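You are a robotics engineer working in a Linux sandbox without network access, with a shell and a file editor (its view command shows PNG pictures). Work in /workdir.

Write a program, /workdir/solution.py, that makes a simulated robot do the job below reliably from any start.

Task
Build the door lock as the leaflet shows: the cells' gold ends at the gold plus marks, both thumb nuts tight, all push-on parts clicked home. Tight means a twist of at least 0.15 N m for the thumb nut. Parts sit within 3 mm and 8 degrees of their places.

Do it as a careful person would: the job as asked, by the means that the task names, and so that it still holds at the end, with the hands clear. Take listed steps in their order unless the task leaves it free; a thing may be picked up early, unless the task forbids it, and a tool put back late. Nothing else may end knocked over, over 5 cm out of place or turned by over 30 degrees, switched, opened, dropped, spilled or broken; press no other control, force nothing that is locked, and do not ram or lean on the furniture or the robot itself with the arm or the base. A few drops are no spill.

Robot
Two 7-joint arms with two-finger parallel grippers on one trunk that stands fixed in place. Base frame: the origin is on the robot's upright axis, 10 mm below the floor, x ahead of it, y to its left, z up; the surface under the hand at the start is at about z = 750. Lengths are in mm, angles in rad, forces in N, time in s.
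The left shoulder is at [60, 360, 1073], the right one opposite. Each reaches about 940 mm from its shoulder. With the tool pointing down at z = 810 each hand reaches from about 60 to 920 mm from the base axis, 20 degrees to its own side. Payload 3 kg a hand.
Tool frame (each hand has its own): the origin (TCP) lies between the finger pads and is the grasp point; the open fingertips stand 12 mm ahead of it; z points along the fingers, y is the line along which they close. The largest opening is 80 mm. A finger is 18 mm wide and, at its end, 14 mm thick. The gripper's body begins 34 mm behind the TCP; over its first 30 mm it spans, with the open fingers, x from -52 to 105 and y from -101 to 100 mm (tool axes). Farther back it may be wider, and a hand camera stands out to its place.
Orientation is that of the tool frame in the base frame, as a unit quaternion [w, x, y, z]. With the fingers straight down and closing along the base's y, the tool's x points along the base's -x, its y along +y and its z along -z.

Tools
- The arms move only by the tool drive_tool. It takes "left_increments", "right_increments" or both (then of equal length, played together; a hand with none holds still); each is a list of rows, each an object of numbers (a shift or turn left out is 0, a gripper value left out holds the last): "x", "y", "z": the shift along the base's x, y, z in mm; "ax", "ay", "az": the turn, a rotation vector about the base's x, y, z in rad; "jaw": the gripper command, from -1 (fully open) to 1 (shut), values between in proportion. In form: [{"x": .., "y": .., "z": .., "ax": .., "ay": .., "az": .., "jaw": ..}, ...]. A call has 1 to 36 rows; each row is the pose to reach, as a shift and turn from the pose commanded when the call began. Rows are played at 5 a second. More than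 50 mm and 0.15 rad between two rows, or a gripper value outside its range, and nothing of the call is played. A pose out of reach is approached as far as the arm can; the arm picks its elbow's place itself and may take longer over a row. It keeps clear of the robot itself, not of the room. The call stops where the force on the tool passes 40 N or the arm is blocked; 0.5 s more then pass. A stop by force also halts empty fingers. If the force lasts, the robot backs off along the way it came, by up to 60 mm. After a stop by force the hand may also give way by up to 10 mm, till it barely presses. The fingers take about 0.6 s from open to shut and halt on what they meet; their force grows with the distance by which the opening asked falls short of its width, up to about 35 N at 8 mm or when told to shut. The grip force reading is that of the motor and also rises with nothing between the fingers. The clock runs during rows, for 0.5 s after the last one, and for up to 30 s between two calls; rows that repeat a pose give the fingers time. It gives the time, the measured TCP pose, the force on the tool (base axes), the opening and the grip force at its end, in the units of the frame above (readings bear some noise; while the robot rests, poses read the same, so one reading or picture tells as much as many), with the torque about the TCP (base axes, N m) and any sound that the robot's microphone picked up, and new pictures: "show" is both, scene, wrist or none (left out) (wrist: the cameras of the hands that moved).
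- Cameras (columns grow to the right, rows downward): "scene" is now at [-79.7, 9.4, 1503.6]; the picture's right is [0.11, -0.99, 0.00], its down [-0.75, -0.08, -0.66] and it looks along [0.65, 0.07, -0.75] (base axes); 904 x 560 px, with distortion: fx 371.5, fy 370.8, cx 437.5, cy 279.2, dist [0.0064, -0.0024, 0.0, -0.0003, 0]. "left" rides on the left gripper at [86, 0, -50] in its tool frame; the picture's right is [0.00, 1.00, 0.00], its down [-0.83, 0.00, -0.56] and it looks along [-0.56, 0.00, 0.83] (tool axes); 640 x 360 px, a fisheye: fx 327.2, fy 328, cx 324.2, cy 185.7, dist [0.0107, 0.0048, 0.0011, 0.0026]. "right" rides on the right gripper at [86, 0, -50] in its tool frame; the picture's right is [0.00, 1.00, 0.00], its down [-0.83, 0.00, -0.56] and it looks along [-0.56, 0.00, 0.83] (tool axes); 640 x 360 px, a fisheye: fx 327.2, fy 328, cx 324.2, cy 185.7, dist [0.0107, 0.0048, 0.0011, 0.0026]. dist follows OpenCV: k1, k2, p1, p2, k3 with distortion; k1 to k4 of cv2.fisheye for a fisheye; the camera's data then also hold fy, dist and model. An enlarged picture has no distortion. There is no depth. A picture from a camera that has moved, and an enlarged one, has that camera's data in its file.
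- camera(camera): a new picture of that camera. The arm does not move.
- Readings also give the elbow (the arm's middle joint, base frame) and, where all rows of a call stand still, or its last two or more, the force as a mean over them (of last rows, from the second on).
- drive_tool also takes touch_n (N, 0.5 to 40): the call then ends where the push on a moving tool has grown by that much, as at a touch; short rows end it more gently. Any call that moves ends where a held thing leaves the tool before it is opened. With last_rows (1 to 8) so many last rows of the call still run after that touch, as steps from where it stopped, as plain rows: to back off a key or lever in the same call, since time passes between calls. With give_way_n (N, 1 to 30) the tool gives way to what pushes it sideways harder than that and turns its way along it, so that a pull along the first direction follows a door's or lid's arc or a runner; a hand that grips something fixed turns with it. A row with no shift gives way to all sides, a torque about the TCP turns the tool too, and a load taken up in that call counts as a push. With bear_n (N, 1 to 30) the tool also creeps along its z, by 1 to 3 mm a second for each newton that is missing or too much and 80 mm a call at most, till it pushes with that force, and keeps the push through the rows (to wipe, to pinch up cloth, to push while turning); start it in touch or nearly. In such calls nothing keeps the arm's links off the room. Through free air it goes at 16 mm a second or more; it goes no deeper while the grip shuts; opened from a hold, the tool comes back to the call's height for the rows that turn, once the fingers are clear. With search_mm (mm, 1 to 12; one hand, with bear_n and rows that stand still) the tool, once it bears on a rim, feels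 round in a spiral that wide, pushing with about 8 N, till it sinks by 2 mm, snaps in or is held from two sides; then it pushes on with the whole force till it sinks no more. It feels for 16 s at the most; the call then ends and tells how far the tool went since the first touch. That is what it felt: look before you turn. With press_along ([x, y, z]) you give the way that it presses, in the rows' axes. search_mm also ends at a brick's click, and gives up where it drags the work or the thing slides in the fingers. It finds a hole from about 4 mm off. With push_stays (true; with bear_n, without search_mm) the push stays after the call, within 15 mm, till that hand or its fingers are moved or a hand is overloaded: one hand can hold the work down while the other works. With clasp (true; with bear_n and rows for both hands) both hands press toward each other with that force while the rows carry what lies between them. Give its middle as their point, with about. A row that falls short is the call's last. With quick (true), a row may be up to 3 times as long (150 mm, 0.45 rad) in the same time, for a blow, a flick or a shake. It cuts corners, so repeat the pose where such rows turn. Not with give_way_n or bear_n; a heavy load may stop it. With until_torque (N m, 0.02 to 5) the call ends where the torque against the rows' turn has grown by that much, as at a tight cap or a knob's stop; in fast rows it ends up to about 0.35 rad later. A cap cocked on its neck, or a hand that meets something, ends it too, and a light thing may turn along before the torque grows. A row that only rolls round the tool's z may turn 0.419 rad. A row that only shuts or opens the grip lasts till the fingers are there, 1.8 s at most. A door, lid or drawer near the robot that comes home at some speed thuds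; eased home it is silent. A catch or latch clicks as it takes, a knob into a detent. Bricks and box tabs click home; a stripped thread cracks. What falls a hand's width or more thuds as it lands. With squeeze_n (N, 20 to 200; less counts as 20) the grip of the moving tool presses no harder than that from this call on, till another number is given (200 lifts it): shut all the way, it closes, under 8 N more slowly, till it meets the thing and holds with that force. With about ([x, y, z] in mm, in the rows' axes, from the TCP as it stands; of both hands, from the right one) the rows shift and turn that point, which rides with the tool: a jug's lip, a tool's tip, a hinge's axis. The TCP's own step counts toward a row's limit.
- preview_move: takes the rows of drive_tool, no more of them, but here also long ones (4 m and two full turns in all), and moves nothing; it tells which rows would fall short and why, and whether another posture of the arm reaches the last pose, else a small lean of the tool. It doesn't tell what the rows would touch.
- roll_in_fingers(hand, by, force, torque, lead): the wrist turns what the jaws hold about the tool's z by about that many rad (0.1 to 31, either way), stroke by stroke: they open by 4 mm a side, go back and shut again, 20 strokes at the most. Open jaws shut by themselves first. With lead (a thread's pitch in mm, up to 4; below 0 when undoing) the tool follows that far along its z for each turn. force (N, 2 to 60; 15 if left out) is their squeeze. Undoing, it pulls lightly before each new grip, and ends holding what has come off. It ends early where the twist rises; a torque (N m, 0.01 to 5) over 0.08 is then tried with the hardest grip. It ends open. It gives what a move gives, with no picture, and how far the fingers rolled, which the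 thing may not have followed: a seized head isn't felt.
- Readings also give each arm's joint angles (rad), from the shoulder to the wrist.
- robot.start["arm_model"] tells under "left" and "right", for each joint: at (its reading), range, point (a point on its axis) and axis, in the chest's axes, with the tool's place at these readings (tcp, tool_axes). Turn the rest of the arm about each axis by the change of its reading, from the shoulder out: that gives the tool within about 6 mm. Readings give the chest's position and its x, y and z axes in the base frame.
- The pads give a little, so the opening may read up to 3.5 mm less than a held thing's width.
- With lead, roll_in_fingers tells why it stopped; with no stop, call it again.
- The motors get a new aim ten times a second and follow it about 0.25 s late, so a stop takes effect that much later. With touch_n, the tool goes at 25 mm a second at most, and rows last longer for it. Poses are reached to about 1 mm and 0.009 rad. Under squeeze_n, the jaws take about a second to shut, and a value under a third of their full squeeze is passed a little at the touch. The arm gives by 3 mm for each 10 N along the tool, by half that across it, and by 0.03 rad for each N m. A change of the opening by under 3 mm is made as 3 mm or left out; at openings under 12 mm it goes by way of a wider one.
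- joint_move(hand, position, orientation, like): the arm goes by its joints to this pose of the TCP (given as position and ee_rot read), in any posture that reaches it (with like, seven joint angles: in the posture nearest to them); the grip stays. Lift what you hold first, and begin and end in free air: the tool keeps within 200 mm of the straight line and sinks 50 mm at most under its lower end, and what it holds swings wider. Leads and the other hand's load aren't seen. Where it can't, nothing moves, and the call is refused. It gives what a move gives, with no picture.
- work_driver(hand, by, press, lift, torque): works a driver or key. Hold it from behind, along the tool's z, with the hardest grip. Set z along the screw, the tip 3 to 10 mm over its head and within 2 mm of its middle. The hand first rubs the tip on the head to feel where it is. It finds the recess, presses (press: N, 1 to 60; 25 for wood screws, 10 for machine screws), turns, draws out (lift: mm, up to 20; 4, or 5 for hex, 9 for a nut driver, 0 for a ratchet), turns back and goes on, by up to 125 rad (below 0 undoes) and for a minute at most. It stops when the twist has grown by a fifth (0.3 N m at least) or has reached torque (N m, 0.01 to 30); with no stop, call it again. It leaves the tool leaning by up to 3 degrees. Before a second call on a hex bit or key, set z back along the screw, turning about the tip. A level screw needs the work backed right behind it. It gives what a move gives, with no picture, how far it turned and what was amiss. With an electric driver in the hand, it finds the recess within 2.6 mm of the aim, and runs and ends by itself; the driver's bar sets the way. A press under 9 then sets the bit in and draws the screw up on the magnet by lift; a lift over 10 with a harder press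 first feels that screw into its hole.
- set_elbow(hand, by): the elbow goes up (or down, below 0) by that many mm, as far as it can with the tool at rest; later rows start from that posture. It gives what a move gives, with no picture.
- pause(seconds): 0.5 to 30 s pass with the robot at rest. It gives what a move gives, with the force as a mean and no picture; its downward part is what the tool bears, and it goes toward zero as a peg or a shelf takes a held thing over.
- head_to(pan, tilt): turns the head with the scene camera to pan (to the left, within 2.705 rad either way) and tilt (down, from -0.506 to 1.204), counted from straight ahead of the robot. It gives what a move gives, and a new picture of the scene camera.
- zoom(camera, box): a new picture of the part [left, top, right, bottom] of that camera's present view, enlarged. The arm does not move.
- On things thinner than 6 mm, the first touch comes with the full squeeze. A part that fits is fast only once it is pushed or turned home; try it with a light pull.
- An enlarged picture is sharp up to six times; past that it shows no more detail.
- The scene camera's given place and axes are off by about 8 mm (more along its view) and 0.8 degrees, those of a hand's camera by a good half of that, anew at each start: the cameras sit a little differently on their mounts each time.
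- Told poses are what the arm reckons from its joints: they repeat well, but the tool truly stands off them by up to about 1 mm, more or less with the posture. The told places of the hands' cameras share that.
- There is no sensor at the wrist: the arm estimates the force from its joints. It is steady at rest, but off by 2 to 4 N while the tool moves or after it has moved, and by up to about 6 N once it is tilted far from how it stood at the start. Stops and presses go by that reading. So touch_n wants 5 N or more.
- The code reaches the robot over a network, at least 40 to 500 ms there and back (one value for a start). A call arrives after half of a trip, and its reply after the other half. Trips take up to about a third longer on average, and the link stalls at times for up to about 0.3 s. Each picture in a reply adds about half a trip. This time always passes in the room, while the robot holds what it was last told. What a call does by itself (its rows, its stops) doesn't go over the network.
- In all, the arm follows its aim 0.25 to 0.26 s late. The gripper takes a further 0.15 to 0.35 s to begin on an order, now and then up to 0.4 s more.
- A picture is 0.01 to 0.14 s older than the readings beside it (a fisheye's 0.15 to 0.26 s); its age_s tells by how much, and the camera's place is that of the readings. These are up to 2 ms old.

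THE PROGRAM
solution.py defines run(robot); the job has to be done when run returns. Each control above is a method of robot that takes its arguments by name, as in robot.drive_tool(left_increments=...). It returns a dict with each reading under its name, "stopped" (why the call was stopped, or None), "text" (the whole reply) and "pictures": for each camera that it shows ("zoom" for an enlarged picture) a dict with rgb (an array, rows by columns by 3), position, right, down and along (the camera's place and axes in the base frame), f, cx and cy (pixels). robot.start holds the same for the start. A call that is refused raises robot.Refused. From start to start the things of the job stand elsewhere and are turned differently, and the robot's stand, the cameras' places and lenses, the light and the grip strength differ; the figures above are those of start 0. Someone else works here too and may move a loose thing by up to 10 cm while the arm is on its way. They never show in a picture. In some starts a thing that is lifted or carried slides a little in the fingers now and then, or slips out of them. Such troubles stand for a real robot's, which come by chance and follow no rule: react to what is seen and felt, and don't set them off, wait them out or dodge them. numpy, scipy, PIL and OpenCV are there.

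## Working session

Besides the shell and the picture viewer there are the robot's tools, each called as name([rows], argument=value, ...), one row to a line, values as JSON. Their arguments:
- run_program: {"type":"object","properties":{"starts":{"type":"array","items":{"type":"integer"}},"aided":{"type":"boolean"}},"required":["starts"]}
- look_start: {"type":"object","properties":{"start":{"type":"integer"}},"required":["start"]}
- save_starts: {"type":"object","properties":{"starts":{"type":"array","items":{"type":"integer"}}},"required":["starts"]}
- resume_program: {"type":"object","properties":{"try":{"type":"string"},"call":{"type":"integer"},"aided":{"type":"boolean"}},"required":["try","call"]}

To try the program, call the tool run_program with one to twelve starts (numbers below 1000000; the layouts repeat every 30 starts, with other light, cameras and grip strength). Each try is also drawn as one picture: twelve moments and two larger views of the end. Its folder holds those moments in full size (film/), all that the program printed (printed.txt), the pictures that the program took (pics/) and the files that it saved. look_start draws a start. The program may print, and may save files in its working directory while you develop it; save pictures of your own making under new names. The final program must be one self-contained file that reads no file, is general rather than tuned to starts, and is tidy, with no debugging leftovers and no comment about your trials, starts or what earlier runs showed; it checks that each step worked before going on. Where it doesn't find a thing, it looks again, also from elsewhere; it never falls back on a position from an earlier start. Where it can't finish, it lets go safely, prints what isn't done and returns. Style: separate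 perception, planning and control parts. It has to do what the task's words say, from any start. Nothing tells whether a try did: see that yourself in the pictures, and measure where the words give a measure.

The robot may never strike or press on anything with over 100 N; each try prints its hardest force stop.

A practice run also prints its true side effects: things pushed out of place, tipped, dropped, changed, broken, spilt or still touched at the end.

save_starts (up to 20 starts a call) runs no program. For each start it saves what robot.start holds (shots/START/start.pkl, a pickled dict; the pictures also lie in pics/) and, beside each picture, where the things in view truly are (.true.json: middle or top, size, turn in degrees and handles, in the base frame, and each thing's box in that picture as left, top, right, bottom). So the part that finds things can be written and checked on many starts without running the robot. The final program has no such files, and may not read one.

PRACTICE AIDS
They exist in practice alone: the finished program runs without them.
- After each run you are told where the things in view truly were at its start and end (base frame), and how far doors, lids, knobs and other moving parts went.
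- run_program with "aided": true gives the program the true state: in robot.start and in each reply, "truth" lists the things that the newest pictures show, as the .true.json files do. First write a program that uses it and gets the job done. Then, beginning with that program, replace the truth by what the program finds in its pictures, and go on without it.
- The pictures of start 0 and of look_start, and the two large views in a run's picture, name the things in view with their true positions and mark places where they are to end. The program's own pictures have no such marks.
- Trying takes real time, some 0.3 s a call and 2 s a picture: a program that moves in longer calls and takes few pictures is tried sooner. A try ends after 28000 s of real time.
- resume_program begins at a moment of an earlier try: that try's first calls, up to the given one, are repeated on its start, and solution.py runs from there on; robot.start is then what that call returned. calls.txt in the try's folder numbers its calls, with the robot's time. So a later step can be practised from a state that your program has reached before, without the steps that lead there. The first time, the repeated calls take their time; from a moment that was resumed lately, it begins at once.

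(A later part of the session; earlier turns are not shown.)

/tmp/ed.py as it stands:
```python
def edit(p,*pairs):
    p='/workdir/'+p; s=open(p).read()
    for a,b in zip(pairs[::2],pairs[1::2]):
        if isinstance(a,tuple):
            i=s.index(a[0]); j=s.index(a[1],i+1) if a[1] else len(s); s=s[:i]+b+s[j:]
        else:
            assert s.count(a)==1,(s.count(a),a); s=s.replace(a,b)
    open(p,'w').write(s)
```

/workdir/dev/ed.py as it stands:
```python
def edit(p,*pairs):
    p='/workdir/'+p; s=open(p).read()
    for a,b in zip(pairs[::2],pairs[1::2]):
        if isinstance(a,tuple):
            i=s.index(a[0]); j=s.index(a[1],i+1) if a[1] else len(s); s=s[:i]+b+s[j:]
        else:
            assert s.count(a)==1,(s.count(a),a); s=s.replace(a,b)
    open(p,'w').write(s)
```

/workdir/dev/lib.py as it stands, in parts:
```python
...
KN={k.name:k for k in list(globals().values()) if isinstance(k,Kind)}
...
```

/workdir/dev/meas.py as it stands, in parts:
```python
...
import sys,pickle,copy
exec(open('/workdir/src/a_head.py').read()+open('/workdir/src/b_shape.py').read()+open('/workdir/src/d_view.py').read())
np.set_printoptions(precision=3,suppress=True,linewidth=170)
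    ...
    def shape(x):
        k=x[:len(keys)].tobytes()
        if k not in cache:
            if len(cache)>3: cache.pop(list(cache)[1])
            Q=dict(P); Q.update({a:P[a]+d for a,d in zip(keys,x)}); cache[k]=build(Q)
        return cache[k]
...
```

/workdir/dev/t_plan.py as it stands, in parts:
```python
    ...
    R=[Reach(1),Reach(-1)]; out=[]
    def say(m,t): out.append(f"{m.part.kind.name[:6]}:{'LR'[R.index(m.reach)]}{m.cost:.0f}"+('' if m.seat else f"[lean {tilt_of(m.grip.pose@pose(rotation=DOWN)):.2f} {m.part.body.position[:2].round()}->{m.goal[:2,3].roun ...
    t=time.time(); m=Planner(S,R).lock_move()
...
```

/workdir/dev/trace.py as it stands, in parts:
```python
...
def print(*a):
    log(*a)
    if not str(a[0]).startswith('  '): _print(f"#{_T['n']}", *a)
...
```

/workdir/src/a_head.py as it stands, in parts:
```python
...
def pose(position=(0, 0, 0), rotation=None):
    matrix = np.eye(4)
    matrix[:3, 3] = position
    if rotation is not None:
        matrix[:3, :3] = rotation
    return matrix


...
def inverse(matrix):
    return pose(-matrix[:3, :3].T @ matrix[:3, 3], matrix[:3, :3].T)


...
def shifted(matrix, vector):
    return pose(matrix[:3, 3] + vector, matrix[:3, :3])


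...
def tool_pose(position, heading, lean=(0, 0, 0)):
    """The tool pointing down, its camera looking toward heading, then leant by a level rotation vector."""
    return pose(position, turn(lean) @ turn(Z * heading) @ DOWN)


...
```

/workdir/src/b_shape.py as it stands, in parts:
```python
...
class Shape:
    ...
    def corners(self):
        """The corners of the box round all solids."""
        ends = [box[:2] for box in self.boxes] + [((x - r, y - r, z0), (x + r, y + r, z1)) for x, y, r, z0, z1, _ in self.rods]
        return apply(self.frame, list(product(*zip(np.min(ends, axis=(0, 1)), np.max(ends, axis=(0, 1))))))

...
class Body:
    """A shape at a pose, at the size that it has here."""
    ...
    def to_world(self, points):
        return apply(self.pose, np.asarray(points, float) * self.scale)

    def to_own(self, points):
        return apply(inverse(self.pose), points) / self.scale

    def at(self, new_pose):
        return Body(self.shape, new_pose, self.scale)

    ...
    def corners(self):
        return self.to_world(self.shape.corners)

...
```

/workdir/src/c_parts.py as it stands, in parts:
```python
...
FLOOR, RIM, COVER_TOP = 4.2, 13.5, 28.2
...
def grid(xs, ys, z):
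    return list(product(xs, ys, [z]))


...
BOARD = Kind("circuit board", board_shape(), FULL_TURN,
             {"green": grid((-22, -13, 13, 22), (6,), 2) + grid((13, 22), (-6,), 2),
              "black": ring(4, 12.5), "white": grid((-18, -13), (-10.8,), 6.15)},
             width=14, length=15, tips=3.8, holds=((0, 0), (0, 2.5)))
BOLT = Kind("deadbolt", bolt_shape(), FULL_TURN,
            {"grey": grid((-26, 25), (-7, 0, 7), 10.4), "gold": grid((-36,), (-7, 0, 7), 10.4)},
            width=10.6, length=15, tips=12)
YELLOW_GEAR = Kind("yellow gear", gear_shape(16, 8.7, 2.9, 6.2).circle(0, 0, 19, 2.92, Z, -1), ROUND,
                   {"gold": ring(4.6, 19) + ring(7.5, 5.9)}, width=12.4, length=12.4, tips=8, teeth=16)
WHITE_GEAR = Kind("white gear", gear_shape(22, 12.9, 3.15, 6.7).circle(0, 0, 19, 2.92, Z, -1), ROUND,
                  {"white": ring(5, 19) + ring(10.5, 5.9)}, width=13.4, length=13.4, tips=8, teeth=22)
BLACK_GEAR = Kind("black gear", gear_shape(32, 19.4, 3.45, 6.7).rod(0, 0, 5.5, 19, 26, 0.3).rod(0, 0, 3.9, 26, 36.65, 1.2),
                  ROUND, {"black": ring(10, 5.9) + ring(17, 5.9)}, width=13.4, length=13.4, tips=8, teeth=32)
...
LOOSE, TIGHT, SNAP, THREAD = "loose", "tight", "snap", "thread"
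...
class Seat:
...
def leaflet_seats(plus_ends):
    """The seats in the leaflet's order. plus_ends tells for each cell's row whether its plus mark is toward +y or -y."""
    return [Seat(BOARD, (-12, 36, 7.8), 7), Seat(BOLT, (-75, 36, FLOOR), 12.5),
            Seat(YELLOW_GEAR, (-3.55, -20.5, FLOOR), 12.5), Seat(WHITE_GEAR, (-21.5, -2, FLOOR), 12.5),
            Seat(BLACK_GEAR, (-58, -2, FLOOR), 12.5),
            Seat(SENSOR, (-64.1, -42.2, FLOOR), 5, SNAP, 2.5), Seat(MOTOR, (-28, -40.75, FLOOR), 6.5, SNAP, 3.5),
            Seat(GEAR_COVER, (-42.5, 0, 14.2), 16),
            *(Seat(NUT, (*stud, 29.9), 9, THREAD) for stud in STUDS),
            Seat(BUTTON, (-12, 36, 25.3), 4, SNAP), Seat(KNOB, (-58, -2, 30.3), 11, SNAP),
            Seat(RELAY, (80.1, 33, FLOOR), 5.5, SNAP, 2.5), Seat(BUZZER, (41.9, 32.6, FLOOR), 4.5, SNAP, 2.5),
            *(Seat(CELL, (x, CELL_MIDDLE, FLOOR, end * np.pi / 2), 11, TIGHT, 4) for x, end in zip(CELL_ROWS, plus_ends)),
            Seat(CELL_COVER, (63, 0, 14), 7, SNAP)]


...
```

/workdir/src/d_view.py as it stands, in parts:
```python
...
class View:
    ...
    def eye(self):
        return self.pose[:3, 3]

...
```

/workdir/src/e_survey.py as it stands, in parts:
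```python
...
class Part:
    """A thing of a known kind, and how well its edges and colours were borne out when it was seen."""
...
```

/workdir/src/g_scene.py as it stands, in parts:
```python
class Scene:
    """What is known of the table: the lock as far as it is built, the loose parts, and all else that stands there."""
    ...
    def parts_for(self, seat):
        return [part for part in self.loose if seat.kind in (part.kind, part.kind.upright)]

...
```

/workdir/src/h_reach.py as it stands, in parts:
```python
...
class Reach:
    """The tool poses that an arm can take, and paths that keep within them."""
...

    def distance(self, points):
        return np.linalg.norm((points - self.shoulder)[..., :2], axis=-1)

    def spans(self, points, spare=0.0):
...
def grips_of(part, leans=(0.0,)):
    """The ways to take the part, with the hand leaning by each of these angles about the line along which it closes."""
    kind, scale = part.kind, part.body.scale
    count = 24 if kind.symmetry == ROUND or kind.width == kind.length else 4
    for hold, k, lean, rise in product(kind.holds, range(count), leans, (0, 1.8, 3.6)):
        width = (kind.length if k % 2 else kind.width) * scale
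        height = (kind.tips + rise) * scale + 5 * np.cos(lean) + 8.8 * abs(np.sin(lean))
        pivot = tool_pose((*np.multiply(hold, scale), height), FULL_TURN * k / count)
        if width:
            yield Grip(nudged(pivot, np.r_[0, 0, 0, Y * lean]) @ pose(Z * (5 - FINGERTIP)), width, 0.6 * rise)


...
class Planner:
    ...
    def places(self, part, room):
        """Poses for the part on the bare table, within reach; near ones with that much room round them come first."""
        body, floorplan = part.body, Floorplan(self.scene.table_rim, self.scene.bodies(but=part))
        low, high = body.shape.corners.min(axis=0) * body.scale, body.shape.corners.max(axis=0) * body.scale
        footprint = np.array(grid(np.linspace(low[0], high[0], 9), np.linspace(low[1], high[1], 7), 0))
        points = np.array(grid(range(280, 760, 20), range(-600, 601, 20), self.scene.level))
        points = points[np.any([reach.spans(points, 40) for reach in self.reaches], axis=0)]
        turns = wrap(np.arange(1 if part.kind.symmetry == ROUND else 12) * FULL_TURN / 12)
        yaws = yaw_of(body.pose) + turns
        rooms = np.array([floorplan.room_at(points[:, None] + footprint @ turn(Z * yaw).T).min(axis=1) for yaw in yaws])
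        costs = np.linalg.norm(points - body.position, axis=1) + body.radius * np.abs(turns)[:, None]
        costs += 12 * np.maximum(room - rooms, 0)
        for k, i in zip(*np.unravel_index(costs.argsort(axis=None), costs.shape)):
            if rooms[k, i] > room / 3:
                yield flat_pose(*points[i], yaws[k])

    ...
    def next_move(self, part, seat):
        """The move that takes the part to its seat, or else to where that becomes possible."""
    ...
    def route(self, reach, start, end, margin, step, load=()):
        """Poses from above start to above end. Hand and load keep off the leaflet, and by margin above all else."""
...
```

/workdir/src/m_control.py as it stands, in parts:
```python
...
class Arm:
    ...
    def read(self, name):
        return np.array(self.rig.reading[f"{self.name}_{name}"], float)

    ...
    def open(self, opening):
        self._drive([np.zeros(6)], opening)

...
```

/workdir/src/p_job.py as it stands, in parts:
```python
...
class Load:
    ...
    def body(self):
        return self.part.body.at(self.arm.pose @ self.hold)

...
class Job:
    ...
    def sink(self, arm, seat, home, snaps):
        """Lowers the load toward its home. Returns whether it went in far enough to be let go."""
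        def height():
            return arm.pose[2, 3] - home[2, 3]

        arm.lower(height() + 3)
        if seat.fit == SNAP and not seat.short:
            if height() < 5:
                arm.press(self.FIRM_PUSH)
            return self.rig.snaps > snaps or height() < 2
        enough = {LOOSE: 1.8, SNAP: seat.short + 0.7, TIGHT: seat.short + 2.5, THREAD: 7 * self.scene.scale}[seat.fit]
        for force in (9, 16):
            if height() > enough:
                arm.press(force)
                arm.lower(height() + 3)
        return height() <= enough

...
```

```bash
cd /workdir && python - <<'E'
exec(open('/workdir/dev/ed.py').read())
edit('src/b_shape.py','''    def distance(self, points):
        return self.shape.distance(self.to_own(points)) * self.scale
''','''    def lattice(self):
        """Points that fill the box round the body."""
        low, high = self.shape.corners.min(axis=0), self.shape.corners.max(axis=0)
        return self.to_world(list(product(*(np.linspace(a, b, int((b - a) / 18) + 2) for a, b in zip(low, high)))))

    def distance(self, points):
        return self.shape.distance(self.to_own(points)) * self.scale
''')
edit('src/h_reach.py','''        low, high = body.shape.corners.min(axis=0) * body.scale, body.shape.corners.max(axis=0) * body.scale
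        footprint = np.array(grid(np.linspace(low[0], high[0], 9), np.linspace(low[1], high[1], 7), 0))
''','''        footprint = body.at(np.eye(4)).lattice()
''')
edit('dev/t_plan.py',"{m.cost:.0f}\"","{m.cost:.0f}\"+'w'*round(m.grip.weakness)")
E
OMP_NUM_THREADS=1 python dev/t_plan.py runs/023_start? | cut -c1-520
```

```text
_start0 circui:L6ww deadbo:L3w yellow:L4ww white :L4ww black :L3w lying :L2[lean 0.00 [747. 345.]->[740. 340.]] lying :L6[lean 0.44 [740. 340.]->[533. 519.]] sensor:L2 motor:L2 gear c:L4 thumb :L2 thumb :L2 button:R3w knob:R1 relay:R2 buzzer:R3w cell:R4w cell:R4 cell:R3 cell:R5 batter:R3
_start1 case:R1[lean 0.00 [ 714. -107.]->[480. 160.]] circui:L6ww deadbo:R3w yellow:L4ww white :L3[lean 0.25 [792.  28.]->[720.  40.]](3s) white :R4(3s) black :R3(2s) lying :L4[lean 0.25 [835. 279.]->[740. 280.]] lying :L5[lean 0.44 [740. 280.]->[614. 343.]] sensor:L2 motor:L3 gear c:L5[lean 0.45 [851. 165.]->[740. 160.]] gear c:L2 thumb :R2 thumb :R2 button:R3w knob:R1 relay:R2 buzzer:R3w cell:R3w cell:R3 cell:R3 cell:R3 batter:R3
_start2 case:L1[lean 0.00 [731. 100.]->[440. 100.]] circui:L6ww deadbo:L4ww yellow:L3 white :R3(3s) black :L6[lean 0.70 [863.  56.]->[740.  80.]] black :L3 lying :L2[lean 0.00 [557. 257.]->[560. 260.]] lying :L5[lean 0.44 [560. 260.]->[553. 303.]] sensor:L3 motor:L3w gear c:L2 thumb :R2 thumb :R2 button:R3w knob:R1 relay:R2 buzzer:R3w cell:R3w cell:R3w cell:R3w cell:R3w batter:R8[lean 0.70 [904. -89.]->[740.  80.]] batter:L2
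_start3 case:L1[lean 0.00 [639.  54.]->[560.  60.]](2s) circui:L6ww deadbo:L3w yellow:L3 white :L4[lean 0.45 [880. 179.]->[740. 180.]](2s) white :L4(2s) black :L2 lying :L2[lean 0.00 [665. 384.]->[660. 380.]] lying :L5[lean 0.44 [660. 380.]->[594. 456.]] sensor:L2 motor:L3w gear c:L2 thumb :L2 thumb :R2 button:R3w knob:R8w[lean 0.70 [ 908. -144.]->[ 620. -240.]] knob:R1 relay:R3 buzzer:R3w cell:R4w cell:R4w cell:R3w cell:R4w batter:L5[lean 0.45 [828.  28.]->[740. 260.]] batter:L2
_start4 case:R1[lean 0.00 [ 604. -144.]->[ 520. -120.]](2s) circui:R7ww deadbo:R3w yellow:L3 white :R3(3s) black :L3[lean 0.25 [874. 302.]->[740. 300.]] black :L2 lying :R6[lean 0.44 [540. 123.]->[433.  37.]] sensor:L2 motor:L3w gear c:L5[lean 0.25 [809.  74.]->[740.  80.]] gear c:L3 thumb :L2 thumb :R2 button:R3w knob:R1 relay:R2 buzzer:R3w cell:R3w cell:R3w cell:R3w cell:R3w batter:R2
_start5 case:L2[lean 0.25 [755.  -8.]->[620.  40.]](2s) circui:L6ww deadbo:L3w yellow:L3 white :L3(2s) black :L2 lying :L4[lean 0.44 [497. 408.]->[492. 398.]] sensor:L2 motor:L3[lean 0.25 [827. 105.]->[740. 140.]] motor:L3w gear c:L4 thumb :L2 thumb :R2 button:R8[lean 0.70 [ 937. -285.]->[ 740. -360.]] button:R3w knob:R1 relay:R6[lean 0.45 [ 882. -109.]->[740. 140.]] relay:L2 buzzer:R3w cell:R4 cell:R4w cell:R3w cell:R3w batter:R2
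_start6 case:L1[lean 0.00 [782. 172.]->[460. -80.]] circui:L6ww deadbo:L3w yellow:L2 white :L3(3s) black :R2(2s) lying :L6[lean 0.44 [499. 241.]->[534. 265.]] sensor:L3 motor:L3w gear c:L3 thumb :R2 thumb :L4[lean 0.25 [799.  13.]->[740.  80.]] thumb :L2 button:R3w knob:L1 relay:R2 buzzer:R3w cell:R7w cell:R4w cell:R5w cell:R3w batter:R7[lean 0.70 [879. -98.]->[720. 100.]] batter:L2
_start7 case:L1[lean 0.00 [736. 183.]->[ 540. -140.]] circui:L6ww deadbo:L3w yellow:R3 white :L3(2s) black :L4 lying :L5[lean 0.44 [415. 261.]->[534. 285.]] sensor:L3 motor:L3w gear c:L2 thumb :R2 thumb :R2 button:R3 knob:R1 relay:L2 buzzer:R3w cell:R5w cell:R3w cell:R5w cell:L6ww[lean 0.25 [753.  23.]->[740. 100.]] cell:L3w batter:R2
_start8 case:L1[lean 0.00 [688. 148.]->[400.  80.]] circui:L6ww deadbo:L3w yellow:L5[lean 0.45 [906. 362.]->[740. 540.]] yellow:L3 white :L3[lean 0.25 [851. 193.]->[740. 160.]](2s) white :L3(2s) black :L2 lying :L4[lean 0.25 [864. 340.]->[740. 460.]] lying :L4[lean 0.44 [740. 460.]->[532. 598.]] sensor:L2 motor:R3w gear c:L2 thumb :L2 thumb :R2 button:R3 knob:R2 relay:R2 buzzer:R3w cell:R5w cell:R3w FAIL cell[606. -99. 732.] cell:R5w batter:R2
_start9 circui:L6ww deadbo:L6[lean 0.45 [894. 310.]->[740. 440.]] deadbo:L3w yellow:R4 white :L3[lean 0.25 [792.  46.]->[740.  80.]](2s) white :L4(2s) black :L2(2s) lying :R6[lean 0.44 [527. 221.]->[ 493. -343.]] sensor:R2 motor:L2w gear c:L2 thumb :R2 thumb :R2 button:R3w knob:R3 relay:R2 buzzer:R3w cell:R3 cell:R3w cell:R3 cell:R8ww batter:L2
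```

```bash
cd /workdir && python - <<'E'
exec(open('/workdir/dev/ed.py').read())
edit('src/c_parts.py','''    return [Seat(BOARD, (-12, 36, 7.8), 7), Seat(BOLT, (-75, 36, FLOOR), 12.5),
            Seat(YELLOW_GEAR, (-3.55, -20.5, FLOOR), 12.5), Seat(WHITE_GEAR, (-21.5, -2, FLOOR), 12.5),
            Seat(BLACK_GEAR, (-58, -2, FLOOR), 12.5),''','''    return [Seat(BOARD, (-12, 36, 7.8), 7, LOOSE, 2), Seat(BOLT, (-75, 36, FLOOR), 12.5),
            Seat(YELLOW_GEAR, (-3.55, -20.5, FLOOR), 12.5, LOOSE, 2), Seat(WHITE_GEAR, (-21.5, -2, FLOOR), 12.5, LOOSE, 2),
            Seat(BLACK_GEAR, (-58, -2, FLOOR), 12.5, LOOSE, 2),''')
edit('src/h_reach.py','0.6 * rise','0.9 * rise')
edit('src/p_job.py','LOOSE: 1.8','LOOSE: 2.5')
E
dev/mk.sh trace && OMP_NUM_THREADS=1 python - <<'E'
exec(open('/workdir/dev/lib.py').read())
S=Scene(); R=Reach(1); P=Planner(S,[R]); t=time.time()
T=P.route(R,tool_pose((509,269,1004),0),tool_pose((420,500,1120),0),75,35); print([x[:3,3].round().tolist() for x in T],time.time()-t)
D=pickle.load(open('runs/023_start0/scene.pkl','rb')); S.level,S.scale,S.table_rim=D['level'],D['scale'],D['rim']
Q=[Part(KN[n],Body(KN[n].shape,p,S.scale)) for n,p in D['parts']]; S.lock,S.loose=Q[0],Q[1:]; S.seats=leaflet_seats([1,-1,1,-1])
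p=S.parts_for(S.seats[0])[0]; m=P.next_move(p,S.seats[0]); S.held=p;t=time.time()
T=P.route(R,p.body.pose@m.grip.pose,shifted(m.goal@m.grip.pose,Z*20),15,16,[p.body.at(inverse(m.grip.pose)).lattice()]); print([round(x[2,3]) for x in T],time.time()-t)
E
rm -f trace.txt
```

```text
[[509.0, 269.0, 1004.0], [506.0, 299.0, 1017.0], [501.0, 328.0, 1030.0], [494.0, 356.0, 1043.0], [486.0, 383.0, 1056.0], [475.0, 409.0, 1068.0], [464.0, 434.0, 1081.0], [450.0, 457.0, 1094.0], [436.0, 479.0, 1107.0], [420.0, 500.0, 1120.0], [420.0, 500.0, 1120.0]] 0.005665302276611328
[783, 783, 783, 783, 783, 783, 783, 783, 783, 783, 783, 786, 800, 814, 814, 819, 819, 819, 819, 819, 819, 819, 819, 819] 0.007662773132324219
```

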